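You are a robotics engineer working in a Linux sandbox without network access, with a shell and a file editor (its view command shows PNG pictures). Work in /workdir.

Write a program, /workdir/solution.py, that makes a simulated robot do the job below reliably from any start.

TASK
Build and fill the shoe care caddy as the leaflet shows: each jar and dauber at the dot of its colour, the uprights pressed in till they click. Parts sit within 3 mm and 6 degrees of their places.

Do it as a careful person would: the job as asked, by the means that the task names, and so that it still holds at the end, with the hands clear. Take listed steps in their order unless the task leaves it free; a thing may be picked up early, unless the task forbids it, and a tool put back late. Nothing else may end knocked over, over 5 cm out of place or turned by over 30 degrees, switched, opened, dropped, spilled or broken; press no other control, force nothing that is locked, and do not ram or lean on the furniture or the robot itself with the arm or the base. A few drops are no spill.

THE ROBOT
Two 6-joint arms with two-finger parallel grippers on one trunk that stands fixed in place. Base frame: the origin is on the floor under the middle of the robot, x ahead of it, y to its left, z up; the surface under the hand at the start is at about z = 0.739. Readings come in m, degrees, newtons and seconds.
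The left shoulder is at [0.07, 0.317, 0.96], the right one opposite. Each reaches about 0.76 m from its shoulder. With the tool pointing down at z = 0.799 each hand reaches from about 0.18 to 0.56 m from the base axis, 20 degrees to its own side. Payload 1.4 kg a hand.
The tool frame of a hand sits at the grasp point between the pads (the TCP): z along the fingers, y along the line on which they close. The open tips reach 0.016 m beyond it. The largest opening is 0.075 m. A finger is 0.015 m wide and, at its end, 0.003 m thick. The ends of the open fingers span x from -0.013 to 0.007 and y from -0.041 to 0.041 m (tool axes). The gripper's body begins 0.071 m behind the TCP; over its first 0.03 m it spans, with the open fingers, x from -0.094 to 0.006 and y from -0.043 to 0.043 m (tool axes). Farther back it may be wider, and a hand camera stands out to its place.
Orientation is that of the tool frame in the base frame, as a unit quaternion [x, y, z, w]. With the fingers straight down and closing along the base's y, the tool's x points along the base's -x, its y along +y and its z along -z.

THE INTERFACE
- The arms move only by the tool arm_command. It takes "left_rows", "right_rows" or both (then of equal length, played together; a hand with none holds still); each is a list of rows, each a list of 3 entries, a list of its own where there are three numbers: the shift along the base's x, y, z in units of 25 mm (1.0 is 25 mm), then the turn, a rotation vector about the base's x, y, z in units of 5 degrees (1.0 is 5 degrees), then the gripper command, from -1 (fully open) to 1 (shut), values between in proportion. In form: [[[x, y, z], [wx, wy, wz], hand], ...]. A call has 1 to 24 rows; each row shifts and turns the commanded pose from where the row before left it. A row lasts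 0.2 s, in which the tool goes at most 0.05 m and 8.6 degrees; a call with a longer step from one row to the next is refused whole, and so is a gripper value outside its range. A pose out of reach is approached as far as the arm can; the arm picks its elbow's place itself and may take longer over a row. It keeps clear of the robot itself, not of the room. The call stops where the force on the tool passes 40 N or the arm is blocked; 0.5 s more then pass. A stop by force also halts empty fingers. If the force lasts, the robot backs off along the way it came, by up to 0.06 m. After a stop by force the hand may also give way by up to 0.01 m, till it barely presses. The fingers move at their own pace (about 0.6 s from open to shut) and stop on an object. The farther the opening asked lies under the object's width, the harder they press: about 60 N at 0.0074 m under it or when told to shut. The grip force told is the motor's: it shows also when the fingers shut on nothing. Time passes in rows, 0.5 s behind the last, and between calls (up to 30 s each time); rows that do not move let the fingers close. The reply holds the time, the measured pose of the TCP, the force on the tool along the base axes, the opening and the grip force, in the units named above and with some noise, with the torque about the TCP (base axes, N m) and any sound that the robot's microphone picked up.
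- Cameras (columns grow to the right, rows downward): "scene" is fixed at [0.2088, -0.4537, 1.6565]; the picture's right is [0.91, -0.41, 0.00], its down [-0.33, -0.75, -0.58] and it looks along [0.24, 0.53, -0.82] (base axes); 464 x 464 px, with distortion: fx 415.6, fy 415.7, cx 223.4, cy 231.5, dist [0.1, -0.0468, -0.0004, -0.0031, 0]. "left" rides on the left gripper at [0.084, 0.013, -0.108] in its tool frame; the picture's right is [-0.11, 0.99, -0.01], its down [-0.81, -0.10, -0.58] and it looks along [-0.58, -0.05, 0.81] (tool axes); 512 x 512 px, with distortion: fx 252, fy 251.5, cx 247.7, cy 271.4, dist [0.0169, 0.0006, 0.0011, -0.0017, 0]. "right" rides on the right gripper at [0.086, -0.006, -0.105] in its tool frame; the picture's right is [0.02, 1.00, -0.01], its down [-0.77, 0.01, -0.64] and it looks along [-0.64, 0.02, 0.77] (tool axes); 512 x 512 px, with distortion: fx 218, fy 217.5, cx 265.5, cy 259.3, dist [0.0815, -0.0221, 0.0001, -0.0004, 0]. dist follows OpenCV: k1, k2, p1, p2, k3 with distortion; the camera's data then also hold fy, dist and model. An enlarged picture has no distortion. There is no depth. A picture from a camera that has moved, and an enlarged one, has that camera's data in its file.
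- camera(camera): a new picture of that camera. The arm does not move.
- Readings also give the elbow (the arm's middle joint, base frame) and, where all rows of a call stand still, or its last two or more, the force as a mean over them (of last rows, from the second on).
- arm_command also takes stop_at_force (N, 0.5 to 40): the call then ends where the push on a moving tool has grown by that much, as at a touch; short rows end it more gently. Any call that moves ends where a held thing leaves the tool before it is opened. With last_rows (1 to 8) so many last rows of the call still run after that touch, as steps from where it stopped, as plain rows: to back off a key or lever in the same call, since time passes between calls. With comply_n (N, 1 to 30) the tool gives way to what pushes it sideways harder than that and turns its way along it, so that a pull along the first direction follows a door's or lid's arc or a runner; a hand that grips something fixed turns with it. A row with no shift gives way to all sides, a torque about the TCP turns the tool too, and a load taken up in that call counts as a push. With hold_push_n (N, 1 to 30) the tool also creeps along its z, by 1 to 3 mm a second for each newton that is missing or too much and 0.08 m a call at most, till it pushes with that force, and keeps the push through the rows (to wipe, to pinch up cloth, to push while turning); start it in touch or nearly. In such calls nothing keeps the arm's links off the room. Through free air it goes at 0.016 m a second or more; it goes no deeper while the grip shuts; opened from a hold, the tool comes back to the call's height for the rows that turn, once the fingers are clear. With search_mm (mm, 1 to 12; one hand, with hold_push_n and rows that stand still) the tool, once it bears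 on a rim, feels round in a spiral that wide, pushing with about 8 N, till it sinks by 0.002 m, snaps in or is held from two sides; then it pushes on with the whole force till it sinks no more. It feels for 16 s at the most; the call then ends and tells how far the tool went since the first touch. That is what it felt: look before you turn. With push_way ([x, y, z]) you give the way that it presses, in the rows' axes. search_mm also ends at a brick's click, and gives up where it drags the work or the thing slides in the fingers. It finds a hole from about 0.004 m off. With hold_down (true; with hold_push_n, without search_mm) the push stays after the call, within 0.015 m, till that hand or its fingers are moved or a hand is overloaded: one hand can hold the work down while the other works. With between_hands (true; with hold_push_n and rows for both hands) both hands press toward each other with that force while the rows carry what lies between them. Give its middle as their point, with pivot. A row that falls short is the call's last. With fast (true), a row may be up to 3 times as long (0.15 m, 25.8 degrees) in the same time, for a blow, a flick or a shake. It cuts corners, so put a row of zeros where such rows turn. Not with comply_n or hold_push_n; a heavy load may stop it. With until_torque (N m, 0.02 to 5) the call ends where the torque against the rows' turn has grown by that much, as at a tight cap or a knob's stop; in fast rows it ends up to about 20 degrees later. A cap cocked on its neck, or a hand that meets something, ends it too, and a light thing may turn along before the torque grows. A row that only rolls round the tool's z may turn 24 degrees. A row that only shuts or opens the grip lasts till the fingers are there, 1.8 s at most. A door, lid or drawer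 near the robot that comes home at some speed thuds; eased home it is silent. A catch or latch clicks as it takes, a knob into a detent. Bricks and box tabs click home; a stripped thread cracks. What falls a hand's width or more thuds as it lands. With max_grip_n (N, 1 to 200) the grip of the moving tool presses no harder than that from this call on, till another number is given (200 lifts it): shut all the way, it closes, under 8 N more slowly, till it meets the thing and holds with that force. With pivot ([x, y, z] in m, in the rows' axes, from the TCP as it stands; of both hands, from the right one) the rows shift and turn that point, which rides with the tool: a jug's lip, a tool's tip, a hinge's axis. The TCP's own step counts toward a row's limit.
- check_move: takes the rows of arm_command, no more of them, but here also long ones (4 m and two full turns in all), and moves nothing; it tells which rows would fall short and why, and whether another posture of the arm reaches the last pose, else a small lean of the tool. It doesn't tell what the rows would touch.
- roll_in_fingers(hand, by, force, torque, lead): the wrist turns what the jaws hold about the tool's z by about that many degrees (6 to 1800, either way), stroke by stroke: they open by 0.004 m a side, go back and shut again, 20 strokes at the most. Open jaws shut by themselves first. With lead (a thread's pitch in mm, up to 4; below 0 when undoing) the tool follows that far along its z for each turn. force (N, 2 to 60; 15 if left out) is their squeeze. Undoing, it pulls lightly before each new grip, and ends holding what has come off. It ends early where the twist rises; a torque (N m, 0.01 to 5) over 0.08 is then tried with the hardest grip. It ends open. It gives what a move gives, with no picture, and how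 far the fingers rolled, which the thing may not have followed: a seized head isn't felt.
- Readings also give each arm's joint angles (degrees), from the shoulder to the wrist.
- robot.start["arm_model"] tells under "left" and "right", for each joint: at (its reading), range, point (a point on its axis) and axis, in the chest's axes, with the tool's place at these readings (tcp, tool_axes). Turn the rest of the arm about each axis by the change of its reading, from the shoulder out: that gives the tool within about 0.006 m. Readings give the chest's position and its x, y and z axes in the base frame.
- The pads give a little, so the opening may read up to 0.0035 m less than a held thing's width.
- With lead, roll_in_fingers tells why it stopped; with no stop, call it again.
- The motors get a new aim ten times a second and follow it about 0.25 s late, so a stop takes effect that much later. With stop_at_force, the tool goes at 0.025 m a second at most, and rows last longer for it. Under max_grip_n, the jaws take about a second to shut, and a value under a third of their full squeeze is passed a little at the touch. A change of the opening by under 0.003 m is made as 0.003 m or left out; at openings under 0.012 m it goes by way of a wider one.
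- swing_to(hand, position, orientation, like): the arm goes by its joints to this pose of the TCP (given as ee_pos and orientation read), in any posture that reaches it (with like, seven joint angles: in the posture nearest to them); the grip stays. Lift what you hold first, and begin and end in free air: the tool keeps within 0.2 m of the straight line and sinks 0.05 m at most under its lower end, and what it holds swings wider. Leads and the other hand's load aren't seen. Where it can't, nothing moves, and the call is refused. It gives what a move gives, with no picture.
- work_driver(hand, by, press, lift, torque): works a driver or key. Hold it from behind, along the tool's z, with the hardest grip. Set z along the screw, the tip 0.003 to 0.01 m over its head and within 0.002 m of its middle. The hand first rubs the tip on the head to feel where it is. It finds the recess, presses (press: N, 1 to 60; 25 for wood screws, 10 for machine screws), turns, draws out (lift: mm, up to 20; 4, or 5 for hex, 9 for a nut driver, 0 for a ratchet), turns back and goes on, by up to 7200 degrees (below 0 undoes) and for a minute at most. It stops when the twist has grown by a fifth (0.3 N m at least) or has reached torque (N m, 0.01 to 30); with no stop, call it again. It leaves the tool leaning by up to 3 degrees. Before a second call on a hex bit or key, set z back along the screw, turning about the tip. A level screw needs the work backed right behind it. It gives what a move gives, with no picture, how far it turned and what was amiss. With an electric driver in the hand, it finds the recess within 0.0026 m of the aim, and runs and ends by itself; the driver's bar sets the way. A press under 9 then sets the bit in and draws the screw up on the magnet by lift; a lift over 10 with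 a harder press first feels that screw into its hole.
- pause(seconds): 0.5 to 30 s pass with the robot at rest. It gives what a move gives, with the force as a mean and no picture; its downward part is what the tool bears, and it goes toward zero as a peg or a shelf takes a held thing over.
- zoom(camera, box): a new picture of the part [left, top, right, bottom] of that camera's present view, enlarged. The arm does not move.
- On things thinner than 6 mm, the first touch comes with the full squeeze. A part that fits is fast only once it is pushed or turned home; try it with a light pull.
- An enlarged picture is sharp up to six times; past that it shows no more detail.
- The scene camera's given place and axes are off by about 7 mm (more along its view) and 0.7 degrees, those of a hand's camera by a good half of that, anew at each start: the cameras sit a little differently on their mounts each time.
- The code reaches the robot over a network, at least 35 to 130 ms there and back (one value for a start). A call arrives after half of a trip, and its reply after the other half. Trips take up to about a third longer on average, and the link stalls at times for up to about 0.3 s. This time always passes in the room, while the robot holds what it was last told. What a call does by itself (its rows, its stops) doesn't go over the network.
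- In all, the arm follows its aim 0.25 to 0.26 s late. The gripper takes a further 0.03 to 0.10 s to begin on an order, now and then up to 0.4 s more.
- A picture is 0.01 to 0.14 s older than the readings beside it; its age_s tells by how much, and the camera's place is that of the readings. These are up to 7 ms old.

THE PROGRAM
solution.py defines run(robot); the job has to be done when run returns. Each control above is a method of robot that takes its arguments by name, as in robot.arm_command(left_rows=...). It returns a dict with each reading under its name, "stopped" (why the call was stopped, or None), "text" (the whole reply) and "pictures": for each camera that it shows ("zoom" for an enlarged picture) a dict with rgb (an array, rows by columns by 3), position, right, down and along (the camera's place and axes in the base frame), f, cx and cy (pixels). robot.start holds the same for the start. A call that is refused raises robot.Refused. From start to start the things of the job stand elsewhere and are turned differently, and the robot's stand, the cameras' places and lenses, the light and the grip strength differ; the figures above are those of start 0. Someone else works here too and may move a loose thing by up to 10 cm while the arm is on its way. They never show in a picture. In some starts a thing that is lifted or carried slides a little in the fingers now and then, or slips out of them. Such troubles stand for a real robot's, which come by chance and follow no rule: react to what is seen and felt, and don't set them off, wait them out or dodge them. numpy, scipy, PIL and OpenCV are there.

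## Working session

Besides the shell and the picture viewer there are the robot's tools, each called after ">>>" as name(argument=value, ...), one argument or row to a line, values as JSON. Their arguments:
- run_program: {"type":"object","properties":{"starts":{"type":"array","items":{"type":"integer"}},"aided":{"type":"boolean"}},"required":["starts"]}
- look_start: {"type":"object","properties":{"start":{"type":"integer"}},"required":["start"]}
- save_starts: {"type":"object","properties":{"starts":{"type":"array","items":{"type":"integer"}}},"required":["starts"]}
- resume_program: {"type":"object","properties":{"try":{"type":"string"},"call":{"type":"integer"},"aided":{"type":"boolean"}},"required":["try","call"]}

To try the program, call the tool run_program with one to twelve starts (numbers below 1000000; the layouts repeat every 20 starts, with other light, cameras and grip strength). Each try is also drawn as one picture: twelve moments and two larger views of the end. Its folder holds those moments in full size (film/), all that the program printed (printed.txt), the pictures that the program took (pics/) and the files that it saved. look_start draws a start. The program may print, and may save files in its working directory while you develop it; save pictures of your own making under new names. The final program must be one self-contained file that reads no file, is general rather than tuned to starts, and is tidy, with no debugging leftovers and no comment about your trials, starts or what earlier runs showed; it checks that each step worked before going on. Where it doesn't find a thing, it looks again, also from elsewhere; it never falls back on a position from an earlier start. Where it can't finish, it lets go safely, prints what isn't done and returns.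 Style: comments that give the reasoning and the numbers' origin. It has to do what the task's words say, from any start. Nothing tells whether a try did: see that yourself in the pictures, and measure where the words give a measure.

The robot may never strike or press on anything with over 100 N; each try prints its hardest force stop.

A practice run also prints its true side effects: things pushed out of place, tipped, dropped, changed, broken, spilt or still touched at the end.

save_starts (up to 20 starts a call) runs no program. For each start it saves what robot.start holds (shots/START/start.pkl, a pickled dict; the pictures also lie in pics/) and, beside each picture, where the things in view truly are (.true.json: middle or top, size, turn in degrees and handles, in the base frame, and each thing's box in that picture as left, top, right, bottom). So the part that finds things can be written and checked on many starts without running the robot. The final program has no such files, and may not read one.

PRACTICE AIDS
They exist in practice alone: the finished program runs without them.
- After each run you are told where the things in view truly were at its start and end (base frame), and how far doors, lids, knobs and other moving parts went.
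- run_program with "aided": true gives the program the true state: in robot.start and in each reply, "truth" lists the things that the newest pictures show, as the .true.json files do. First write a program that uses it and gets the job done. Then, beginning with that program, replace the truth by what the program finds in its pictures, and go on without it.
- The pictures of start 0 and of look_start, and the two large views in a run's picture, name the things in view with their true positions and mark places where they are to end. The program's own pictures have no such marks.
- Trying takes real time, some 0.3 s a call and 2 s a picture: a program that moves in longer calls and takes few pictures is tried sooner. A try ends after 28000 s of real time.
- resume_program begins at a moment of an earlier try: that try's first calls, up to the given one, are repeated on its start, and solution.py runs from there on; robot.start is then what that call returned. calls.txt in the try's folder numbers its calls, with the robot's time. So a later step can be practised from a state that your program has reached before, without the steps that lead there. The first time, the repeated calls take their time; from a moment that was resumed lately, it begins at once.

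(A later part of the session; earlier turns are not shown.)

```bash
cd /workdir; cat src/60_find.py
```

```text
# ------------------------------------------------------------------------------------------------
# Finding the parts: colour tells where one may be, and its edges prove it and place it.
# ------------------------------------------------------------------------------------------------
# Typical looks, lit and shaded, taken from pictures: tint (red, blue) and log brightness, each less
# the table's in the same picture, which takes out the light's and the camera's cast.
LOOKS = {"table": [(0, 0, 0), (0, 0, -0.5)],
         "pale": [(0.14, 0.07, 0.2), (0.13, 0.05, -0.3)],
         "black": [(0.12, 0.08, -1.25), (0.13, 0, -2.2)],
         "wood": [(0.35, -0.2, 0.25), (0.46, -0.33, 0), (0.47, -0.42, -0.4), (0.48, -0.53, -1)],
         "dark wood": [(0.33, 0, -0.35), (0.42, -0.12, -0.6), (0.35, -0.15, -1.1)],
         "brown": [(0.58, -0.24, -0.1), (0.66, -0.42, -0.4), (0.65, -0.25, -0.9)],
         "red": [(1, 0.1, -0.2), (1.35, 0.25, -0.1), (1.5, 0.25, -0.8)],
         "blue": [(-0.3, 0.5, -0.4)]}
PAINTS = list(LOOKS)
UNSEEN = 0
# The right shape in the right place matches to 0.8 and more, a wrong one to 0.6 at most.
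FOUND = 0.7
# Tall things hide others, and a small one could be seen in a piece of a large one.
SEARCH_ORDER = ("upright", "bar", "brush", "jar", "dauber", "long divider", "short divider", "peg")
Candidate = collections.namedtuple("Candidate", "score pose racked askew")
CELL_PLACES = MAP_ORIGIN + CELL * np.moveaxis(np.indices(MAP_CELLS), 0, -1)


def learn_table_colour(room, views):
    """Each camera's colour for the table, from a circle round the box, most of which is bare."""
    points = circle(room.box.pose[:3, 3], room.box.shape.radius + 0.02)
    for arm in room.arms:
        colours = np.vstack([view.colours_at(points)[view.shows(points)]
                             for view in views if view.arm is arm])
        arm.table_tint = np.median(tint(colours), 0)
        arm.table_light = np.median(colours.max(1))


def paint_labels(room, view, lenience):
    """For every second pixel, a bit for each paint that it may have; the robot is blanked out."""
    rgb = view.rgb[::2, ::2]
    tints, light = tint(rgb) - view.arm.table_tint, rgb.max(-1) + np.float32(4)
    bare = length(tints) < 0.08
    usual = np.percentile(light[bare], 60) if bare.mean() > 0.05 else view.arm.table_light
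    # Shade changes the brightness about five times as much as the tint.
    features = np.dstack([tints, 0.2 * np.log(light / usual)])
    misses = np.array([np.min([length(features - np.float32(look) * np.float32((1, 1, 0.2)))
                               for look in looks], 0) for looks in LOOKS.values()])
    # Woods differ among themselves as much as from the brown cream, so a near second counts too.
    slack = np.reshape([0.12 * (paint in ("wood", "dark wood", "brown")) for paint in PAINTS], (-1, 1, 1))
    slack = slack + lenience * (misses.argmin(0) != PAINTS.index("table"))
    labels = np.packbits(misses <= misses.min(0) + slack, axis=0, bitorder="little")[0]
    coarse = np.arange(3, view.size, 8)
    blocked = ~in_sight(view.pose[:3, 3], view.on_level(grid(coarse, coarse), room.table + 0.02),
                        view.balls, [room.stand])
    blocked = ndimage.binary_dilation(blocked.reshape(len(coarse), -1).T, iterations=2)
    labels[cv2.resize(blocked.astype(np.uint8), labels.shape) > 0] = UNSEEN
    return labels


def onto_map(view, picture, height, interpolation):
    """A picture from this view, of any size, as it falls on the map cells at this height."""
    plane = np.array([(0, CELL, 0, 0), (CELL, 0, 0, 0), (*MAP_ORIGIN, height, 1)]).T
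    local = (inverse(view.pose) @ plane)[:3]
    lens = np.array([(view.focal, 0, view.centre[0]), (0, view.focal, view.centre[1]),
                     (0, 0, view.size / len(picture))])
    cells = cv2.warpPerspective(picture, lens @ local, MAP_CELLS[::-1], borderValue=UNSEEN,
                                flags=interpolation | cv2.WARP_INVERSE_MAP)
    rows, columns = np.ogrid[:MAP_CELLS[0], :MAP_CELLS[1]]
    cells[local[Z, 0] * columns < -local[Z, 1] * rows - local[Z, 2]] = UNSEEN   # behind the camera
    return cells


class Overview:
    """Views laid over each other on level planes. They agree where a surface lies in the plane."""

    def __init__(self, room, views, lenience=0.0):
        self.room, self.views = room, list(views)
        for view in views:
            if lenience not in view.labels:
                view.labels[lenience] = paint_labels(room, view, lenience)
        self.labels = {view: view.labels[lenience] for view in views}

    def layer(self, view, height, hiding):
        """The view's labels on the map cells at this height, but for those behind the given things."""
        layer = onto_map(view, self.labels[view], height, cv2.INTER_NEAREST)
        eye = view.pose[:3, 3]
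        for corners in (apply(thing.pose, solid) for thing in hiding for solid in thing.shape.solids):
            if height < corners[:, Z].max() < eye[Z] - 0.01:
                stretch = (eye[Z] - height) / (eye[Z] - np.maximum(corners[:, 2:], height))
                fill_cells(layer, eye + stretch * (corners - eye), UNSEEN)
        return layer

    def share(self, paint, heights, hiding, if_unseen):
        """For each map cell, the share of the views that see this paint there at all these heights."""
        layers = np.array([[self.layer(view, height, hiding) for height in heights] for view in self.views])
        return (((layers >> PAINTS.index(paint) & 1).all(1).sum(0, np.float32) + 0.5 * if_unseen)
                / ((layers != UNSEEN).all(1).sum(0, np.float32) + 0.5))

    def painted(self, view, part, poses):
        """For each of these poses, the share of the part that has one of its paints in the view."""
        paints = {part.colour if paint == "cream" else paint for paint in part.shape.paints if paint}
        inner = np.vstack([0.6 * solid[::len(solid) // 8] + 0.4 * solid.mean(0)
                           for solid, paint in zip(part.shape.solids, part.shape.paints) if paint])
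        pixels = np.clip(view.pixels(apply(inverse(view.pose) @ poses, inner)), 0, view.size - 1)
        labels = self.labels[view][tuple(pixels.T[::-1].astype(int) // 2)]
        return np.mean(labels & sum(1 << PAINTS.index(paint) for paint in paints) > 0, 0)

    def edges_on_table(self):
        """The places and normals of the edges at the table's height; others blur in the mean."""
        slopes, count = np.zeros((2, *MAP_CELLS, 3), np.float32), np.full((*MAP_CELLS, 1), 0.5)
        for view in self.views:
            shown = self.layer(view, self.room.table, self.room.things()) != UNSEEN
            shown = cv2.erode(shown.astype(np.uint8), np.ones((9, 9)))[..., None]
            slopes += shown * slopes_of(onto_map(view, view.rgb, self.room.table, cv2.INTER_LINEAR))
            count += shown
        edges, normals = edges_of(slopes / count)
        return CELL_PLACES[edges], normals[:, ::-1]

    def guesses(self, part, rest, count):
        """The likeliest poses for a part resting this way, with a score of up to 1 for each."""
        shape = part.shape
        rest = shift(place(rest, shape.middle) * (-1, -1, 0) + self.room.table * UP) @ rest
        reach = np.arange(-int(shape.radius / CELL) - 6, int(shape.radius / CELL) + 7) * CELL
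        plan = grid(reach, reach)

        def inside(height, paint=None):
            points = apply(inverse(rest), np.c_[plan, np.full(len(plan), height)])
            chosen = [paint in (None, each) for each in shape.paints]
            return (shape.distances(points)[:, chosen] < 0).any(1)

        # Cut each piece a little under its top: its paint should fill the cut and end at its rim.
        # On that plane its sides smear towards the camera, and on a lower one away from it, so what
        # both planes have in common is the cut alone.
        floor = self.room.table + part.kind.rack * part.racked
        spans = [np.maximum(apply(rest, solid)[:, Z], floor) for solid in shape.solids]
        hiding, cuts = self.room.things([part]), []
        for paint, top, bottom in {(paint, round(z.max(), 3), round(z.min(), 3))
                                   for paint, z in zip(shape.paints, spans) if paint}:
            high = max(top - 4 * MM, (top + bottom) / 2)
            cut = inside(high, paint)
            if (cut & ~inside(high + 8 * MM)).sum() > 0.25 * cut.sum():
                away = ndimage.distance_transform_edt(~cut.reshape(len(reach), -1)).ravel() * CELL
                share = self.share(part.colour if paint == "cream" else paint,
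                                   (high, max(bottom + top - high, high - 20 * MM)), hiding, 0.35)
                cuts.append((share, plan[cut], plan[(away > 4 * MM) & (away < 10 * MM)]))

        # Only places that put the largest cut's middle on the right paint are scored.
        share, cut, _ = max(cuts, key=lambda each: len(each[1]))
        stride = 1 if len(cut) < 400 else 2
        likely = (ndimage.maximum_filter(share, 3) > 0.4) & ~footprints(hiding, 0)
        places = CELL_PLACES[::stride, ::stride][likely[::stride, ::stride]]
        places = places[beyond(self.room.table_edges, places) < 0.05]
        alike = len(part.kind.turns) if abs(rest[Z, Z]) > 0.99 else 1
        yaws = np.arange(0, 2 * np.pi / alike, min(4 * MM / shape.radius, 10 * DEG))
        found = []
        for turn in spin(Z, yaws[:1] if alike > 2 else yaws):
            middles = places - turn[:2, :2] @ cut.mean(0)
            scores = np.mean([sign * 2 * plane[cells_at(middles[:, None] + probes[::len(probes) // 40 + 1]
                                                        @ turn[:2, :2].T)].mean(1)
                              for plane, *both in cuts for sign, probes in zip((1, -1), both)], 0)
            for _ in range(count if len(scores) else 0):
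                best = np.argmax(scores)
                found.append((scores[best], shift((*middles[best], 0)) @ turn @ rest))
                scores[length(middles - middles[best]) < 0.02] = 0
        guesses = []
        for score, pose in sorted(found, key=lambda guess: -guess[0]):
            if score > 0.15 and all(length(place(pose - other, shape.middle)) > 0.02 for _, other in guesses):
                guesses.append((score, pose))
        return guesses[:count]


def best_views(views, points, hiding, count):
    """The views that show the points largest, from sides as different as may be."""
    rays = np.array([view.pose[:3, 3] for view in views]) - points.mean(0)
    worth = np.array([view.shows(points, hiding).mean() ** 2 * view.focal for view in views]) / length(rays)
    chosen = []
    while len(chosen) < count and worth.max() > 0:
        best = np.argmax(worth)
        chosen.append(views[best])
        worth *= np.minimum(length(unit(rays) - unit(rays[best])) / 0.4 + 0.05, 1)
        worth[best] = 0
    return chosen


def fit_resting(room, part, views, millimetres, tries):
    """Fits a resting part that is about so far off its pose. Returns the match and the pose.

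    From one view, the pose is such that the part lies right for that view's hand, errors and all.
    """
    hiding = room.things(but=[part]) + [room.stand]
    views = best_views(views, apply(part.pose, part.kind.balls[:, :3]), hiding, 5)
    if not views:
        return 0, part.pose
    if part.askew:
        link = Link(part.pose, spread(millimetres, millimetres * MM / part.shape.arms / DEG),
                    part.pose @ shift(part.shape.middle))
    else:
        # Parts in a rack have a little play, and a round part shows no turn about its own axis.
        loose = 1.5 if part.kind.rack else 0.3
        reach = length((part.corners - part.middle)[:, :2]).max()
        yaw = 0.1 if len(part.kind.turns) > 2 and abs(part.pose[Z, Z]) > 0.9 else millimetres * MM / reach / DEG
        link = Link(part.pose, spread((millimetres, millimetres, loose), (loose, loose, yaw)), shift(part.middle))
    cameras = [Link(view.pose, CAMERA_SPREAD) for view in views]

    def fit_once(tolerance):
        sights = [Sight(view, part.shape, camera, [link], hiding, room.table + part.kind.rack * part.racked + MM)
                  for view, camera in zip(views, cameras)]
        fit(sights, tolerance, 0.5 * MM)
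        return match(sights)

    best_of(tries, link, [link, *cameras], lambda: fit_once(np.clip(millimetres / 2, 3, 10) * MM), 0.85)
    if any(twin.kind is part.kind and length(place(link.pose, part.shape.middle) - twin.middle) < 6 * MM
           for twin in room.things(but=[part])):
        return 0, part.pose         # that is another part, which is known already
    return fit_once(MM), (views[0].pose @ inverse(cameras[0].pose) @ link.pose if len(views) == 1 else link.pose)


def search_resting(room, part, views, millimetres):
    """Like fit_resting, but it tries farther off as well unless the match is a good one."""
    fits = []
    for reach in (millimetres, 2 * millimetres + 3):
        if not any(edges > FOUND + 0.08 for edges, _ in fits):
            fits.append(fit_resting(room, part, views, reach, min(3 * reach, 60)))
    return max(fits, key=lambda each: each[0])


def fit_table_edge(room, views, start, end):
    """The match and the ends of the straight edge that runs near these two points on the table."""
    along = end - start
    pose = shift((*(start + end) / 2, room.table)) @ spin(Z, np.arctan2(along[Y], along[X]))
    shape = Shape(1, Piece([-UP[None]], [np.outer((-0.5, 0.5, 0, 0), (length(along) / MM, 0, 0))]))
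    link, hiding = Link(pose, spread((0.01, 10, 0.01), (0.01, 0.01, 1))), room.things() + [room.stand]
    sights = [Sight(view, shape, Link(view.pose, CAMERA_SPREAD / 3), [link], hiding)
              for view in best_views(views, apply(pose, shape.points[::20]), hiding, 6)]

    def fit_once():
        fit(sights, 6 * MM, MM)
        return match(sights)

    return best_of(16, link, [link], fit_once) if sights else 0, apply(link.pose, shape.points[[0, -1]])[:, :2]


def table_ends(room, overview):
    """Where the table may end to the left and the right, by edges alone: a wall may have its colour."""
    places, normals = overview.edges_on_table()
    middle = room.box.middle[:2]

    def edge_lengths(way):
        """How much edge runs square to this way, at each distance from the box."""
        distances = (places[np.abs(normals @ way) > np.cos(12 * DEG)] - middle) @ way
        return np.convolve(np.histogram(distances, np.arange(0, 1, CELL))[0], np.ones(4), "same") * CELL

    # The front edge is the longest between box and robot; the ends are the last ones square to it.
    front = max(spin(Z, np.arange(125, 235, 0.25) * DEG)[:, :2, X], key=lambda way: edge_lengths(way).max())
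    for side in (-1, 1):
        outward = side * front[::-1] * (1, -1)
        for distance in np.flatnonzero(edge_lengths(outward) > 0.2)[-1:]:
            corner = middle + CELL * (distance * outward + edge_lengths(front).argmax() * front)
            yield [corner - 0.65 * front, corner][::side]


def find_walls(room, overview):
    """Walls stand at the table's edges, so the arms keep above the table and the robot's stand."""
    # A wall may look green in spots; only wide patches that most views agree on count as table.
    share = overview.share("table", [room.table], room.things(), room.bare)
    patches, _ = ndimage.label(ndimage.binary_opening(share > 0.6, iterations=5))
    sure = (patches > 0) & (np.bincount(patches.ravel())[patches] * CELL ** 2 > 0.01)
    top = ConvexHull(CELL_PLACES[sure | footprints(room.things(), 15 * MM)])
    # Colour gives the outline only to 15 mm, and jars stand that near a wall, so long sides are fitted.
    outline = cv2.approxPolyDP(top.points[top.vertices].astype(np.float32), 0.015, True)[:, 0]
    # Things hide much of the table's ends, and these have shown as long edges already.
    for enough, guesses in ((0.52, table_ends(room, overview)), (FOUND, zip(outline, np.roll(outline, -1, 0)))):
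        for start, end in guesses:
            # The side that the robot stands at has no wall. Elsewhere a slit of 5 to 8 mm shows.
            if length(end - start) > 0.25 and line_through(start, end)[2] < -0.3:
                edges, ends = fit_table_edge(room, overview.views, start, end)
                if edges > enough:
                    room.sides.append((edges, ends + 5 * MM * line_through(*ends)[:2]))
    # Of all fits of one side the best counts, unless a part lies beyond it.
    middles, points, sides = np.array([thing.middle for thing in room.things()]), [top.points, FREE_AT_FIRST], []
    for _, ends in sorted(room.sides, key=lambda side: -side[0]):
        line = line_through(*ends)
        if all(line[:2] @ side[:2] < 0.7 for side in sides) and beyond(line[None], middles).max() < 0:
            points.append(ends)
            sides.append(line)
    room.table_edges = np.vstack([top.equations, *sides])
    room.walls = np.vstack([ConvexHull(np.vstack(points)).equations, *sides])


def footprints(things, margin):
    """The map cells that lie under these things or within the margin of them."""
    outside = np.ones(MAP_CELLS, np.uint8)
    for thing in things:
        fill_cells(outside, thing.corners, 0)
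    return cv2.distanceTransform(outside, cv2.DIST_L2, 5) <= margin / CELL


def map_clutter(room, overview):
    """Whatever is neither bare table nor a part of the kit is in the way."""
    racked = [part for part in room.things() if part.racked and part.kind.rack]
    bare = ndimage.binary_opening(overview.share("table", [room.table], room.things(), room.bare) > 0.2, iterations=2)
    bare = ndimage.binary_closing(bare | footprints(room.things(racked), 15 * MM), iterations=3)
    # No view reaches the table right behind a part; a patch that ends there is taken to be bare.
    patches, _ = ndimage.label(~bare)
    away = ~footprints(room.things(racked), 0.07) | footprints(racked, 0)
    room.bare = (bare | ~np.isin(patches, patches[away])) & (beyond(room.walls, CELL_PLACES) < 0)
    # Heights are not seen. Rods and boards lie under 35 mm; a wide patch may be the standing leaflet.
    heights = np.minimum(35 * MM + ndimage.distance_transform_edt(~room.bare) * CELL, TALLEST)
    for part in sorted(racked, key=lambda part: part.kind.rack):
        room.racks[footprints([part], 45 * MM)] = part.kind.rack
    cluttered = ~room.bare & (beyond(room.table_edges, CELL_PLACES) < -15 * MM)
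    room.clutter = ndimage.maximum_filter(np.where(room.racks, room.racks, heights) * cluttered, 5)


def close_views(room, part, count=2):
    """Enlarged views of a part from different sides."""
    arm = min(room.free_arms(), key=lambda arm: length(part.middle - arm.shoulder))
    room.park(arm.other)
    points, views = apply(part.pose, part.kind.balls[:, :3]), []
    for _ in range(count):
        go_and_view(room, arm, points, [part], [view.pose[:3, 3] for view in views])
        views.append(arm.look_at(points, 0.03))
    return views


def slot_evidence(room, part, views):
    """Above zero if a short divider's slot shows at the end where its pose has it, else below.

    Through the slot one sees the rack or the table, unlike the wood on both sides of it.
    """
    evidence = 0.0
    for view in views:
        face = np.sign(place(inverse(part.pose), view.pose[:3, 3])[X]) * DIVIDER_THICKNESS / 2
        spots = grid([face], SHORT_SLOT_Y + np.array([-5.8, -1.7, 0, 1.7, 5.8]), (11.5, 12.3, 13.1))
        ends = [apply(part.pose, spots * (1, end, 1) * room.scale * MM) for end in (1, -1)]
        if view.shows(np.vstack(ends), room.things([part])).all():
            for sign, points in zip((1, -1), ends):
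                colours = np.log(view.colours_at(points) + 8).reshape(5, 3, 3).mean(1)
                evidence += sign * length(colours[1:4, None] - colours[[0, 4]]).min(1).mean()
    return evidence


def look_closely(room, part, millimetres, other_views=(), flips=FLIPS[:1]):
    """Whether the part rests within about that distance of its pose, which is then corrected."""
    views, start, middle, fits = close_views(room, part), part.pose, shift(part.shape.middle), []
    for part.pose in start @ middle @ flips @ inverse(middle):
        fits.append(search_resting(room, part, [*views, *other_views], millimetres))
    edges, pose = max(fits, key=lambda each: each[0])
    print("CLOSE", part.name, round(edges, 2), (difference(start, pose) / spread(1, 1)).round()[[0, 1, 5]], *[round(each[0], 2) for each in fits[:len(fits) // 4 * 4]])
    part.pose = pose if edges > FOUND else start
    if edges > FOUND and part.kind.name == "short divider" and part.racked and slot_evidence(room, part, views) < 0:
        part.pose = pose @ spin(Z, np.pi)
    return edges > FOUND


def level_candidates(room, overview, part, rests):
    """The places on the table or in a rack that the overview suggests for a part."""
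    for rest in rests:
        part.racked, part.askew = rest is part.kind.rests[0], False
        # Colour does not tell how a standing upright is turned, nor which way round the box is.
        unclear = {"upright": range(0, 180, 30), "box": (0, 180)} if rest[Z, Z] > 0.9 else {}
        turns = spin(Z, np.radians(unclear.get(part.kind.name, [0])))
        for colour, guess in overview.guesses(part, rest, 4 + min(len(part.refuted), 4)):
            fits = []
            for part.pose in guess @ turns:
                fits.append(fit_resting(room, part, overview.views, 3, 1 + 2 // len(turns)))
            edges, part.pose = max(fits, key=lambda each: each[0])
            # Once the racks are mapped, a part can stand in one only there.
            rackless = part.racked and part.kind.rack and part.lost_at is not None and not room.racks[cells_at(part.middle)]
            if not rackless and can_lie_so(room, part):
                # The kit is laid out round its box; far things are more likely to be something else.
                yield Candidate(colour + edges - 0.5 * length(part.middle - room.box.middle), part.pose, part.racked, False)


def can_lie_so(room, part):
    """Not if it reaches into the table or another thing, whose edges it then merely borrows."""
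    points = apply(part.pose, part.kind.balls[:, :3])
    gaps = [points[:, Z] - room.table, *(thing.distance(points) for thing in room.things([part]))]
    return np.percentile(np.min(gaps, 0), 5) > -3 * MM


def new_edge_distances(room, view):
    """For each of eight directions, the pixels' distances from such an edge that no known thing explains."""
    edges, normals = edges_of(slopes_of(view.rgb))
    ways = np.full(edges.shape, np.nan)
    ways[edges] = np.arctan2(normals[:, X], -normals[:, Y])
    for thing in room.things():
        points = apply(inverse(view.pose) @ thing.pose, thing.shape.points)
        index = thing.shape.edges_seen_from(place(inverse(thing.pose), view.pose[:3, 3]))
        for pixel in view.pixels(points[index]).astype(int):
            cv2.circle(ways, pixel, 2, np.nan, cv2.FILLED)
    alike = [np.abs(np.sin(ways - way)) < np.sin(20 * DEG) for way in np.arange(8) * np.pi / 8]
    return np.array([cv2.distanceTransform(np.uint8(~each), cv2.DIST_L2, 3) for each in alike])


def tumbled_guesses(room, overview, part):
    """The likeliest poses for a part that fell near where it was lost, onto anything and on any face."""
    shape, middle = part.shape, shift(part.shape.middle)
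    below = (*place(part.lost_at, shape.middle)[:2], room.table)
    views = best_views(overview.views, circle(below + 0.04 * UP, 0.08), room.things(), 6)
    distances = [new_edge_distances(room, view) for view in views]
    tops = np.full(MAP_CELLS, room.table)
    solids = [apply(thing.pose, solid) for thing in room.things() for solid in thing.shape.solids]
    for solid in sorted(solids, key=lambda solid: solid[:, Z].max()):
        fill_cells(tops, solid, solid[:, Z].max())

    def best(poses, window):
        """Of poses that are turned about alike, the one with the best edges and colour, with its score."""
        scores = np.zeros(len(poses))
        for view, distance in zip(views, distances):
            local = inverse(view.pose) @ poses
            index = shape.edges_seen_from(inverse(local[0])[:3, 3])
            index = index[np.searchsorted(np.cumsum(rarity(shape.steps[index])), np.arange(0.01, 1, 0.025))]
            pixels = view.pixels(apply(local, shape.points[index]))
            runs = view.pixels(apply(local, shape.points[index] + shape.steps[index])) - pixels
            ways = np.rint(np.arctan2(runs[..., Y], runs[..., X]) * 8 / np.pi).astype(int) % 8
            columns, rows = np.moveaxis(np.rint(np.clip(pixels, 0, view.size - 1)).astype(int), -1, 0)
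            misses = distance[ways, rows, columns] * local[:, Z, 3:] / view.focal
            scores += np.exp(-(misses / window) ** 2).mean(1) + 0.4 * overview.painted(view, part, poses)
        return scores.max(), poses[scores.argmax()]

    def landings(rest):
        """Poses in one random turn, each let down till it touches something; racks add to that."""
        turn = spin(Z, RANDOM.uniform(0, 2 * np.pi)) @ strays(1, spread(0, RANDOM.uniform(0, 30)))[0] @ rest
        poses = shift(below - place(turn, shape.middle)) @ strays(400, spread((60, 60, 0), 0)) @ turn
        points = apply(poses, part.kind.balls[:, :3])
        lifts = (tops[cells_at(points)] - points[..., Z]).max(1) + RANDOM.exponential(4 * MM, len(poses))
        return shift(np.outer(lifts - 2 * MM, UP)) @ poses

    # The best of many landings are shaken ever less, and judged ever more strictly.
    found = [best(landings(rest), 6 * MM) for rest in RANDOM.choice(part.kind.rests, 600) @ RANDOM.choice(FLIPS, 600)]
    for count, millimetres in ((150, 6), (60, 4), (40, 3), (30, 2), (20, 1.5)):
        sigma = spread(millimetres, millimetres * MM / shape.arms / DEG)
        found = [best(pose @ middle @ strays(200, np.outer(np.linspace(0, 1.3, 200), sigma)) @ inverse(middle),
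                      (millimetres / 2 + 2) * MM)
                 for _, pose in sorted(found, key=lambda each: -each[0])[:count]]
    return [pose for _, pose in found]


def askew_candidates(room, overview, part):
    """A part that slipped or was knocked may have come to lie in its seat, or on other things."""
    part.racked, part.askew = False, True
    for index, part.pose in enumerate([room.box.pose @ part.goal, *tumbled_guesses(room, overview, part)]):
        edges, part.pose = fit_resting(room, part, overview.views, 2, 3)
        if index == 0 or can_lie_so(room, part):
            views = best_views(overview.views, part.corners, room.things([part]), 5)
            colour = sum(overview.painted(view, part, part.pose[None])[0] for view in views) / max(len(views), 1)
            yield Candidate(colour / 2 + edges, part.pose, False, True)


def find_part(room, overview, part, rests):
    """Whether a close look bears out one of the likeliest places for the part."""
    candidates, looks, flips = list(level_candidates(room, overview, part, rests)), 3, FLIPS[:1]
    if part.lost_at is not None:
        # Only a close look tells by slots or a label which way up a part is that fell.
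        candidates, looks, flips = [*candidates, *askew_candidates(room, overview, part)], 5, FLIPS

    def promise(candidate):
        middle = place(candidate.pose, part.shape.middle)
        return candidate.score - 0.15 * sum(length(middle - other) < 0.02 for other in part.refuted)

    for _ in range(min(looks, len(candidates))):
        candidates.sort(key=promise)
        _, part.pose, part.racked, part.askew = candidates.pop()
        with contextlib.suppress(Trouble):
            if look_closely(room, part, 3, overview.views, flips):
                return True
        part.refuted.append(part.middle)
    return False


def is_there(room, overview, part):
    edges, pose = fit_resting(room, part, overview.views, 3, 3)
    if edges > FOUND:
        part.pose = pose
    return edges > FOUND or look_closely(room, part, 6)


def take_stock(room, views):
    """Checks where everything is, finds what is not there, and maps the free table."""
    overview, box_pose = Overview(room, views), room.box.pose
    find_walls(room, overview)
    if not (is_there(room, overview, room.box) or find_part(room, overview, room.box, room.box.kind.rests)):
        room.box.pose = box_pose
        raise Trouble("the box is not to be found")
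    for part in room.things(but=[room.box]):
        if not is_there(room, overview, part):
            part.lose(part.pose)
    # First as they were laid out, then fallen over too, then also in colours that are less usual.
    for fallen, lenience in ((False, 0), (True, 0), (True, 0.1)):
        for part in sorted(room.parts, key=lambda part: SEARCH_ORDER.index(part.kind.name)):
            rests = part.kind.rests if fallen or part.lost_at is not None else part.kind.rests[:1]
            if part.pose is None and not find_part(room, Overview(room, views, lenience), part, rests):
                part.pose = None
    find_walls(room, overview)
    map_clutter(room, overview)


def look_everywhere(room, views, count):
    """Surveys the table and takes stock; from more places if a part is still missing."""
    for _ in range(2):
        for arm in room.arms:
            room.park(arm)
        # A missing part may be anywhere, and a jar on the rim of the box is 80 mm high.
        room.clutter = np.maximum(room.clutter, 0.09)
        take_stock(room, survey(room, views, count))
        if all(part.pose is not None for part in room.parts):
            break
```

```bash
cd /workdir; cat src/25_kit.py src/80_job.py src/70_handle.py
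```

```text
# ------------------------------------------------------------------------------------------------
# The kit, in mm as measured in enlarged pictures, for a box 277.5 mm long. All parts of a kit share
# one scale, which the calibration finds. The box's frame lies under its middle, with x along it and
# y towards the thick wall. Each part's frame lies at the end that goes in first, with z out of it.
# ------------------------------------------------------------------------------------------------
BOX_LENGTH, BOX_WIDTH, BOX_HEIGHT, BOX_FLOOR = 277.5, 161.8, 36.0, 7.8
SPINE_Y = -8.0                      # the line of the long divider, the uprights and the bar
SHORT_X, MORTISE_X = 33.7, 121.0
DOT_X = (-67.45, 0.0, 67.45)        # the jars' dots and the daubers' holes
JAR_Y, BRUSH_Y, DAUBER_Y = -41.1, 24.8, 67.9
SMALL_DOT_OFFSET = 16.1             # from a dauber's hole to its dot, along x


def box_shape(scale):
    inside = (BOX_FLOOR, BOX_HEIGHT)
    hollows = [(-98.7, 98.7, -70.9, 55.1, *inside),
               (-103.55, 103.55, SPINE_Y - 3.15, SPINE_Y + 3.15, *inside)]
    for side in (-1, 1):
        hollows += [(side * SHORT_X - 3.15, side * SHORT_X + 3.15, -75.7, -70.9, *inside),
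                    (side * MORTISE_X - 8.3, side * MORTISE_X + 8.3,
                     SPINE_Y - 20.4, SPINE_Y + 20.4, *inside)]
    body = (-BOX_LENGTH / 2, BOX_LENGTH / 2, -BOX_WIDTH / 2, BOX_WIDTH / 2, 0, BOX_HEIGHT)
    marks = [mark for x in DOT_X for mark in (
        ring((x, DAUBER_Y, BOX_HEIGHT), 5.3),
        ring((x + SMALL_DOT_OFFSET, DAUBER_Y, BOX_HEIGHT), 5.2),
        ring((x, JAR_Y, BOX_FLOOR), 11.65))]
    wood = blocks([body], hollows)
    # The contact shadow blurs the edges that lie on the table, so they are left out.
    wood.edges = wood.edges[wood.edges[:, :2, Z].any(1)]
    return Shape(scale, wood, *marks)


DIVIDER_THICKNESS, DIVIDER_HEIGHT = 4.7, 28.0
SHORT_SLOT_Y = 29.2                 # the slot of a short divider, from its middle
SHOULDER, PEG_HOLE, UPRIGHT_HEIGHT = 114.7, 136.2, 149.9
BAR_WIDTH, BAR_THICKNESS = 35.8, 16.0
PEG_SHAFT = 41.1
PEG_TIP_Y = 21.7                    # beyond the spine; the head is then 1.5 mm short of the bar
RACK_FLOOR = 4.7                    # parts in a rack stand this far above the table
CREAMS = ("red", "brown", "black")
ON_FACE, ON_SIDE, UPSIDE_DOWN = spin(Y, 90 * DEG), spin(X, 90 * DEG), spin(X, 180 * DEG)
FLIPS = np.array([np.eye(4), *(spin(axis, np.pi) for axis in (X, Y, Z))])


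def plank(along_x, along_y, low, high, x=0.0, y=0.0):
    return (x - along_x / 2, x + along_x / 2, y - along_y / 2, y + along_y / 2, low, high)


def brush_back():
    """A plank with rounded corners and a rounded upper edge."""
    outlines = []
    for inset, height in ((0, 24.9), (0, 42.2), (0.9, 44.4), (3.1, 45.3)):
        corner = apply(spin(Z, np.pi / 32), circle(height * UP, 11.2 - inset))
        outlines.append(corner + np.sign(corner) * (80.8, 11.7, 0))
    return convex(np.vstack(outlines))


# Shut jaws square what they hold, so a hand that comes in rolled has another pose on it afterwards.
GRIP = np.dtype([("taking", float, (4, 4)), ("holding", float, (4, 4)), ("width", float),
                 ("opening", float), ("cost", float)])
WIDEST = 0.075
PAD, TIP = 8.0, 16.0                # the middle of the pads' ends and the tips, beyond the TCP


def pinches(points, width, yaws=(0,), leans=np.linspace(-60, 60, 17), rolls=(0,), depth=PAD, past=0.0,
            gap=7.0, cost=0.0, scale=1.0, axes=np.eye(4)):
    """Tool poses in a part's frame that close on these points, along y of the axes at a yaw of 0.

    The tool leans about the closing line and rolls across it. The first point is the best one. A round
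    thing squirts out of the tips of leaning fingers, so these reach past its middle, by so many mm when
    they lie level. Each open jaw leaves the gap, and more if it is rolled.
    """
    index, *angles = grid(range(len(points)), yaws, rolls, leans).T
    yaw, roll, lean = np.array(angles) * DEG
    grips = np.zeros(len(index), GRIP)
    for stage, angle in (("taking", roll), ("holding", 0)):
        grips[stage] = (shift(np.array(points)[index.astype(int)] * scale * MM) @ axes @ spin(Z, yaw)
                        @ shift(np.outer(np.sin(lean), (-past * MM, 0, 0)))
                        @ spin(X, angle) @ spin(Y, np.pi + lean) @ shift(-depth * MM * UP))
    grips["width"] = width * scale * MM
    grips["opening"] = (width > 0) * np.minimum((width * scale + 2 * gap + 20 * np.abs(roll)) * MM, WIDEST)
    grips["cost"] = (cost + length(np.subtract(points, points[0]))[index.astype(int)] / 40
                     + (width > 0) * (roll / (24 * DEG)) ** 2)
    return grips


class Kind:
    """What parts of one kind share. Lengths are given in mm at the nominal scale.

    turns: how many turns about z leave it as it was; laid_out: its pose over the table at first;
    fallen: the other ways in which it can lie; rack: the height of its rack; grips: to carry it;
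    holds: to slide it on the table or to press it down; rescues: to lift it however it has fallen;
    entry: how far it goes into its seat; play: how far off the middle it may be and still go in.
    """

    def __init__(self, name, scale, shape, turns, grips, entry=BOX_HEIGHT - BOX_FLOOR, play=2.0,
                 laid_out=np.eye(4), fallen=(), rack=0.0, holds=(), rescues=()):
        self.name, self.shape = name, shape
        self.turns = spin(Z, np.arange(turns) * 2 * np.pi / turns)
        self.grips, self.holds, self.rescues = (np.concatenate([np.zeros(0, GRIP), *each])
                                                for each in (grips, holds, rescues))
        self.entry, self.play, self.rack = np.array([entry, play, rack]) * scale * MM
        self.guided = play < 2
        self.rests = [shift((scale - 1) * laid_out[:3, 3]) @ laid_out]
        self.rests += [shift(-apply(turn, shape.corners)[:, Z].min() * UP) @ turn for turn in fallen]
        self.on_table = self.rests[1:] if rack else self.rests
        # Small balls along its edges stand for it while it is moved.
        index = np.unique(np.rint(shape.points / (10 * MM)), axis=0, return_index=True)[1]
        self.balls = np.c_[shape.points[index], np.full(len(index), 2 * MM)]


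def kinds_of_parts(scale):
    pinch = functools.partial(pinches, scale=scale)
    # Shut fingertips that bear on a flat top draw a thing near that the jaws cannot reach round.
    bear_on = functools.partial(pinch, width=0, yaws=range(0, 180, 30), leans=range(-42, 43, 7),
                                rolls=range(-72, 73, 12), depth=TIP)
    level, racked = np.eye(4), shift(RACK_FLOOR * MM * UP)
    on_head = spin(X, 87 * DEG)         # a stick with a head lies on both, a little off level
    kinds = {}

    def all_round(axis, width, *points, **more):
        """Pinches that close along this axis, from every side, with wide jaws and with narrow ones."""
        return np.concatenate([pinch(grid(*points), width, (0, 180), range(0, 360, 15), gap=gap, cost=(7 - gap) / 2,
                                     axes=(spin(Z, 90 * DEG), level, ON_SIDE)[axis], **more) for gap in (7, 3)])

    def add(name, pieces, **facts):
        kinds[name] = Kind(name, scale, Shape(scale, *pieces), **facts)

    kinds["box"] = Kind("box", scale, box_shape(scale), turns=1, grips=[], holds=[
        pinch([(x, DAUBER_Y, 22) for x in (-20, 30)], 25.8, (0, 180)),
        pinch([(x, -75.9, 22) for x in (0, -60, 60)], 10, (0, 180)),
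        pinch([(x, y, 22) for x in (-118.7, 118.7) for y in (28, -44)], 40, (90, 270))])
    add("long divider",
        [blocks([plank(204.9, DIVIDER_THICKNESS, 0, DIVIDER_HEIGHT)],
                [plank(6.2, DIVIDER_THICKNESS, 13.5, DIVIDER_HEIGHT, x=x) for x in (-SHORT_X, SHORT_X)])],
        turns=2, play=0.8, laid_out=racked, rack=15, fallen=[level, ON_SIDE],
        grips=[pinch([(x, 0, 21) for x in (0, -55, 55)], DIVIDER_THICKNESS)],
        rescues=[all_round(Y, DIVIDER_THICKNESS, (0, -55, 55, -92, 92), [0], (7, 21)),
                 all_round(Z, DIVIDER_HEIGHT, (0, -55, 55, -90, 90), [0], [14], depth=14.5)])
    add("short divider",
        [blocks([plank(DIVIDER_THICKNESS, 75.6, 0, DIVIDER_HEIGHT)],
                [plank(DIVIDER_THICKNESS, 6.2, 0, 14.5, y=SHORT_SLOT_Y)])],
        turns=1, play=0.75, laid_out=racked, rack=15, fallen=[level, ON_FACE],
        grips=[pinch([(0, y, 21) for y in (0, -18, 18)], DIVIDER_THICKNESS, (90, 270))],
        rescues=[all_round(X, DIVIDER_THICKNESS, [0], (-31, 31), (7, 21)),
                 all_round(Z, DIVIDER_HEIGHT, [0], (-29, -20, 20, 30), [14], depth=14.5)])
    add("brush",
        [blocks([plank(171, 38, 0, 24.9)]).painted("black"), brush_back().painted("dark wood")],
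        turns=2, fallen=[spin(X, 82 * DEG), UPSIDE_DOWN],
        grips=[pinch([(x, 0, 39.5) for x in (0, -20, 20)], 45.8)],
        holds=[pinch([(x, 0, 34) for x in (40, 70)], 45.8, (0, 180), range(-70, 71, 7), range(-24, 25, 12),
                     depth=11)],
        rescues=[all_round(Y, 45.8, (-40, 40), [0], [35]), all_round(Y, 38, (-40, 40), [0], [9]),
                 all_round(Z, 45.3, (-40, 40), (-12, 12), [22.6])])
    add("jar",
        [turned((23.3, 0), (24.7, 1.5), (24.7, 5.1)).painted("cream"),
         turned((24.7, 5.1), (24.7, 23.5)).painted(None),
         turned((24.7, 23.5), (24.7, 43.7), (23.8, 45)).painted("cream")],
        turns=24, fallen=[ON_SIDE, UPSIDE_DOWN],
        grips=[pinch([(0, 0, 38)], 50, past=4), pinch([(0, 0, 38)], 50, past=2, gap=3.5, cost=1.5)],
        holds=[pinch([(0, 0, z) for z in (32, 37)], 50, leans=[*range(-74, -46, 3), *range(-40, 50, 10)],
                     rolls=range(-48, 49, 12), past=past, gap=gap, cost=(4 - past) ** 2 / 7 + (7 - gap) / 2)
               for past in (4, 0, -3) for gap in (7, 3)],
        rescues=[all_round(Y, 50, [0], [0], (7, 20), past=3), all_round(Z, 45, (0, 15), [0], [22.5])])
    add("dauber",
        [turned((4.2, 0), (5, 1.2), (5, 60.8)),
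         turned((6, 60.8), (12.5, 66.4), (12.5, 80.6)).painted("cream"),
         turned((10.6, 80.6), (10.3, 97.8)).painted("cream").fuzzy()],
        turns=24, play=0.8, laid_out=racked, rack=26, fallen=[on_head],
        grips=[pinch([(0, 0, 72)], 25, past=3)], rescues=[all_round(Y, 10, [0], [0], (30, 10), depth=11)])
    add("upright",
        [blocks([plank(15.7, 39.7, 0, SHOULDER), plank(15.7, 19.7, SHOULDER, UPRIGHT_HEIGHT)]),
         *[ring((0, y, PEG_HOLE), 4.3, Y) for y in (-9.85, 9.85)]],
        turns=2, play=0.5, laid_out=racked, rack=26, fallen=[level, ON_FACE, ON_SIDE],
        grips=[pinch([(0, 0, 125)], 15.7, [90]), pinch([(0, 0, 130)], 19.7, cost=0.2)],
        holds=[pinch([(0, 0, 143.5)], 15.7, [90])],
        rescues=[all_round(X, 15.7, [0], (-10, 10), (70, 25)), all_round(Y, 39.7, [0], [0], (70, 25), depth=11)])
    add("bar",
        [blocks([plank(285.6, BAR_WIDTH, 0, BAR_THICKNESS)],
                [plank(17.3, 21.2, 0, BAR_THICKNESS, x=x) for x in (-MORTISE_X, MORTISE_X)])],
        turns=2, entry=UPRIGHT_HEIGHT - SHOULDER, play=0.75, fallen=[ON_SIDE],
        grips=[pinch([(x, 0, 11) for x in (0, -25, 25)], BAR_WIDTH),
               pinch([(x, 0, 15.5) for x in (0, -25, 25)], BAR_WIDTH, rolls=(-14, 0, 14), cost=1.7)],
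        holds=[bear_on([(0, 0, BAR_THICKNESS)]), bear_on([(80, 0, BAR_THICKNESS)], cost=0.5)],
        rescues=[all_round(Y, BAR_WIDTH, (-35, 35, -80, 80), [0], [8], depth=11),
                 all_round(Z, BAR_THICKNESS, (-35, 35, -80, 80), (-9, 9), [8])])
    add("peg",
        [turned((2.6, 0), (4, 4.1), (4, PEG_SHAFT)),
         turned((8, PEG_SHAFT), (8, 55.3), (6.6, 56.7)).painted("blue")],
        turns=24, entry=31.5, play=1.2, laid_out=shift(11.8 * MM * UP) @ ON_SIDE, rack=6,
        fallen=[on_head, UPSIDE_DOWN], grips=[pinch([(0, 0, 50)], 16, leans=range(-126, 127, 7), depth=11)],
        rescues=[all_round(Y, 8, [0], [0], [9], depth=13)])
    return kinds
# ------------------------------------------------------------------------------------------------
# The job.
# ------------------------------------------------------------------------------------------------
def dot_colours(room, views, dots):
    """The creams' names for three dots: red, brown and black are ever less red, in any light."""
    redness = []
    for dot in dots:
        points = apply(room.box.pose, circle(dot, 2.0) * room.scale * MM)
        redness.append(np.median([tint(view.colours_at(points))[:, 0]
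                                  for view in best_views(views, points + MM * UP, [room.box], 5)]))
    return [CREAMS[rank] for rank in np.argsort(np.argsort(redness)[::-1])]


def list_parts(room, views):
    """The parts in the leaflet's order, each with its place in the box."""
    kinds = kinds_of_parts(room.scale)
    pose, room.box = room.box.pose, Part(kinds["box"])
    room.box.pose = pose
    jars = dot_colours(room, views, [(x, JAR_Y, BOX_FLOOR) for x in DOT_X])
    daubers = dot_colours(room, views, [(x + SMALL_DOT_OFFSET, DAUBER_Y, BOX_HEIGHT) for x in DOT_X])

    def part(name, x, y, z=0.0, colour=None, turn=np.eye(4)):
        return Part(kinds[name], colour, shift(np.array([x, y, BOX_FLOOR + z]) * room.scale * MM) @ turn)

    spine = part("long divider", 0, SPINE_Y)
    ribs = [part("short divider", x, SPINE_Y - SHORT_SLOT_Y) for x in (-SHORT_X, SHORT_X)]
    filling = [part("brush", 0, BRUSH_Y),
               *[part("jar", x, JAR_Y, colour=colour) for x, colour in zip(DOT_X, jars)],
               *[part("dauber", x, DAUBER_Y, colour=colour) for x, colour in zip(DOT_X, daubers)]]
    uprights = [part("upright", x, SPINE_Y) for x in (-MORTISE_X, MORTISE_X)]
    bar = part("bar", 0, SPINE_Y, SHOULDER)
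    pegs = [part("peg", x, SPINE_Y + PEG_TIP_Y, PEG_HOLE, turn=ON_SIDE) for x in (-MORTISE_X, MORTISE_X)]
    bar.mates = uprights
    for rib, peg, upright in zip(ribs, pegs, uprights):
        rib.mates, peg.mates = [spine], [upright]
    return [spine, *ribs, *filling, *uprights, bar, *pegs]


def get_ready(room):
    """Calibrates the arms and finds the box, the parts and the free table."""
    for arm in room.arms:
        # Shut jaws hide the least. Straight up is the one way known to be free.
        arm.opening = 4 * MM
        arm.play([shift(UP * max(0, room.table + 0.26 - arm.aim[Z, 3])) @ arm.aim])
    for arm in room.arms:
        room.park(arm)
    views = calibrate(room)
    learn_table_colour(room, views)
    room.parts = list_parts(room, views)
    find_walls(room, Overview(room, views))
    look_everywhere(room, views, 4)


def place_box(room):
    for leg in plan_box_move(room):
        slide(room, room.box, leg._replace(start=room.box.pose))
        if not look_closely(room, room.box, 6):
            raise Trouble("the box is not where it was left")


def advance_part(room, part):
    """Takes a part one leg further on its way into the box."""
    if part.pose is None:
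        raise Trouble(f"the {part.name} is not to be seen")
    holder = next((arm for arm in room.arms if arm.held is part), None)
    cost, leg = plan_carry(room, part, holder)
    print("PLAN", round(cost, 1), leg.arm.name, leg.end is not None)
    if cost > 4 and not (holder or part.kind.rack or part.box or part.askew) and (draw := plan_draw(room, part)):
        slide(room, part, draw)
        stray = 20
    elif cost > 15 and not (holder or part.racked) and (legs := plan_handover(room, part)):
        hand_over(room, part, *legs)
        return
    else:
        if np.isinf(cost):
            if holder or not len(part.kind.holds) or not (clearing := plan_clearing(room, part)):
                raise Trouble(f"there is no way to bring the {part.name} to its place")
            part, leg = clearing
        if not holder:
            pick_up(room, part, leg)
        if leg.end is None:
            carry_to_seat(room, leg.arm)
            seat_part(room, leg.arm)
            return
        put_down(room, part, leg)
        stray = 5
    if not look_closely(room, part, stray):
        raise Trouble(f"the {part.name} is not where it was left")


def recover(room, failures):
    """Frees the hands and looks at everything anew; the more often it has failed, the closer."""
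    for arm in sorted(room.arms, key=lambda arm: bool(arm.held)):
        # If the way straight back is barred, the way to the parking place still gets the hand clear.
        with contextlib.suppress(Trouble):
            back_away(room, arm)
    for arm in room.arms:
        # A grip that keeps failing is given up, so that the part is taken anew.
        if arm.held and failures % 3 == 0:
            set_aside(room, arm)
    look_everywhere(room, [], min(3 + failures, 6))
    # The wide views are good to a few millimetres, enough to tell a part that was knocked aside.
    for part in room.parts:
        part.done = part.done and is_in_place(room, part, 2.5)


def secure_uprights(room, uprights):
    """Bar and pegs may lever an upright out of its catch, and the sound does not tell which.

    The one nearest to where a hand last worked comes first.
    """
    hands = np.array([arm.tool[:3, 3] for arm in room.arms])
    for upright in sorted(uprights, key=lambda upright: upright.distance(hands).min()):
        if room.catches.holding < len(uprights):
            if not any(press_home(room, upright, len(uprights)) for _ in range(3)):
                print("An upright was pressed home three times, but it may have left its catch again.")
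    # A snap right behind a pop goes unheard. Both are pressed home now, so none is owing any more.
    room.catches.holding = len(uprights)


def build(room):
    """Takes the leaflet's steps in their order. Gives up when one of them has failed eight times."""
    failures, legs = collections.Counter(), collections.Counter()
    troubled = box_placed = False
    # Nothing but friction keeps the jars and the brush in place, so they are measured again at the end.
    unchecked = [part for part in room.parts if not part.kind.guided]
    while True:
        part = next((part for part in room.parts if not part.done), None)
        uprights = [each for each in room.parts if each.kind.name == "upright" and each.done]
        try:
            if troubled:
                recover(room, failures[part])
                troubled = False
            elif not box_placed:
                # The job can be done where the box stands, so two tries at moving it are enough.
                box_placed = failures[part] > 0
                place_box(room)
                box_placed = True
            elif room.catches.holding != len(uprights) and len(room.free_arms()) == 2:
                secure_uprights(room, uprights)
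            elif part:
                legs[part] += 1
                advance_part(room, part)
            elif unchecked:
                unchecked[-1].done = is_still_seated(room, unchecked[-1])
                unchecked.pop()
            else:
                return
        except Trouble as trouble:
            print(f"Trouble: {trouble}.")
            failures[part] += 1
            troubled = True
        if failures[part] == 8 or legs[part] == 20:
            return


def run(robot):
    room = Room(robot)
    for _ in range(3):
        try:
            get_ready(room)
            build(room)
            break
        except Trouble as trouble:
            print(f"Trouble: {trouble}.")
    for step, arm in itertools.product((back_away, set_aside, back_away, set_aside, Room.park), room.arms):
        with contextlib.suppress(Trouble):
            if arm.held or step is not set_aside:
                step(room, arm)
    missing = [part.name for part in room.parts if not part.done] if room.parts else ["all parts"]
    if room.catches.holding < 2:
        missing.append("the uprights' click")
    print(f"Not done: {', '.join(missing)}." if missing else "The caddy is built and filled.")
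# ------------------------------------------------------------------------------------------------
# Taking parts, sliding them and putting them down.
# ------------------------------------------------------------------------------------------------
ABOVE_TOUCH = shift(6 * MM * UP)     # the corners of leaning fingertips reach 4 mm below their middle


def close_in(room, part, leg):
    """Brings the open hand to the grip, after a last look at the part from just before it."""
    arm, grip, part.pose = leg.arm, leg.grip["taking"], leg.start
    if arm.other.held is not part:
        room.park(arm.other)
    arm.opening = opening_for(leg.grip, part.box)
    room.travel(arm, arm.joints_for(part.pose @ grip @ BACKED_OFF))
    arm.settle(part.pose @ grip @ BACKED_OFF, 3 * MM)
    # Stretched out low, far from the postures of its calibration, the arm may be 8 mm off.
    edges, pose = search_resting(room, part, [arm.look_at(part.corners, 0.02)], 2)
    print("LAST LOOK", round(edges, 2), (difference(part.pose, pose) / spread(1, 1)).round(1))
    moved = length((pose - part.pose)[:3, 3])
    if edges > 0.6:
        part.pose = pose
    if edges <= 0.6 or moved > 15 * MM:
        raise Trouble(f"the {part.name} is not where it was")
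    arm.settle(pose @ grip @ BACKED_OFF, 4 * MM)
    arm.glide(pose @ grip @ shift(-18 * MM * UP))
    if leg.grip["width"]:
        arm.settle(pose @ grip @ shift(-10 * MM * UP), 2 * MM)


def grasp(arm, part, grip):
    arm.settle(part.pose @ grip["taking"])
    arm.set_jaws(0)
    print("GRASP", round(arm.width * 1000, 1), round(grip["width"] * 1000, 1))
    # The pads give, so the opening reads up to 3.5 mm short.
    if not max(0.75 * grip["width"] - 2 * MM, 1.5 * MM) < arm.width < grip["width"] + 4 * MM:
        raise arm.mishap(f"the jaws closed to {arm.width / MM:.0f} mm, which is not the {part.name}")
    arm.held, part.in_hand, part.askew = part, inverse(grip["holding"]), False


def let_go(arm, opening=0.0):
    arm.held = None
    # To an opening under 12 mm the gripper goes by way of a wider one.
    arm.set_jaws(max(arm.width + 2 * LEAVING_GAP + 2 * MM, opening, 13 * MM))
    arm.glide(arm.tool @ BACKED_OFF)


def pick_up(room, part, leg):
    close_in(room, part, leg)
    grasp(leg.arm, part, leg.grip)
    part.racked = False
    part.tie_to(None)
    start, lift = leg.arm.tool, way_out(room, part, part.pose)
    # In short stages, each aimed anew, so that the part does not cant in its rack and lift it.
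    for share in (0.15, 0.3, 0.55, 1):
        leg.arm.glide(shift(share * lift) @ start, 5 * MM)


def hand_over(room, part, give, take):
    pick_up(room, part, give)
    tool = give.end @ inverse(part.in_hand)
    room.travel(give.arm, give.arm.joints_for(tool))
    give.arm.settle(tool, 2 * MM)
    part.askew = True
    close_in(room, part, take._replace(start=take.end))
    grasp(take.arm, part, take.grip)
    let_go(give.arm)


def put_down(room, part, leg):
    arm = leg.arm
    room.park(arm.other)
    room.travel(arm, arm.joints_for(shift(LIFT) @ leg.end @ inverse(part.in_hand)))
    arm.settle(shift(8 * MM * UP) @ leg.end @ inverse(part.in_hand), 1.5 * MM)
    # The part may have slid in the fingers, so it is lowered till the arm stops following.
    free_lead = arm.lead
    for _ in range(12):
        if (arm.lead - free_lead)[Z] > -6 * MM:
            arm.glide(shift(-4 * MM * UP) @ arm.tool, 2 * MM)
    arm.play([advance(arm.stated_tool, free_lead)])
    part.pose = leg.end
    let_go(arm)


def set_aside(room, arm):
    """Lays what the hand holds on a free spot: so that it rests if the grip allows, else as it hangs."""
    part, grip, choice = arm.held, present_grip(arm), (room.arms.index(arm), 0)
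    hanging = arm.tool @ part.in_hand
    for rests in (part.kind.on_table, [shift(-apply(hanging, part.shape.corners)[:, Z].min() * UP) @ hanging]):
        spots = [Stop(room, part, grip, pose, LIFT, [part])
                 for rest in rests for pose in free_poses(room, part, rest, 25 * MM)[:60]]
        spot = min(spots, key=lambda spot: spot.costs[choice], default=None)
        if spot and spot.costs[choice] < np.inf:
            return put_down(room, part, Leg(arm, grip[0], None, spot.pose_for(choice)))
    raise Trouble(f"there is no place to lay the {part.name}")


def back_away(room, arm):
    """Gets a hand clear after a step has failed, and notes if it has lost its part."""
    if arm.held and arm.width < 1.5 * MM:
        arm.held.lose(arm.tool @ arm.held.in_hand)
        arm.held = None
    if room.route_clearance(arm, arm.joints) < 8 * MM or (arm.opening == 0 and not arm.held):
        if arm.held:
            arm.glide(shift(way_out(room, arm.held, arm.tool @ arm.held.in_hand)) @ arm.tool)
        else:
            let_go(arm)


def slide(room, part, leg):
    arm, hold = leg.arm, leg.grip["taking"]
    close_in(room, part, leg)
    if leg.grip["width"]:
        grasp(arm, part, leg.grip)
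        # Rolled jaws tilt what they hold onto its rim, and that lifts the hand.
        raised = shift(max(difference(part.pose @ hold, arm.tool)[Z], 0) * UP + 2 * MM * UP)
        path = slide_path(part.pose, leg.end)
        for pose in [*path[::4], path[-1], path[-1]]:
            arm.glide(raised @ pose @ hold)
        arm.glide(shift(-2 * MM * UP) @ arm.tool)
        let_go(arm, leg.grip["opening"])
    else:
        arm.settle(ABOVE_TOUCH @ part.pose @ hold, 1.5 * MM)
        # 8 N is well over the joints' friction; about half of that is then needed to draw.
        down, along = -8 * UP, 3 * unit(difference(part.pose, leg.end)[:3])
        postures = arm.joints_for(slide_path(part.pose, leg.end) @ hold)
        arm.play([*(arm.pressing(postures[0], share * down) for share in (0.3, 0.6, 1, 1)),
                  *(arm.pressing(joints, down + along) for joints in postures),
                  *(arm.pressing(postures[-1], share * down) for share in (1, 1, 0.5, 0))])
        arm.glide(shift(30 * MM * UP) @ arm.tool)
    part.pose = leg.end
```

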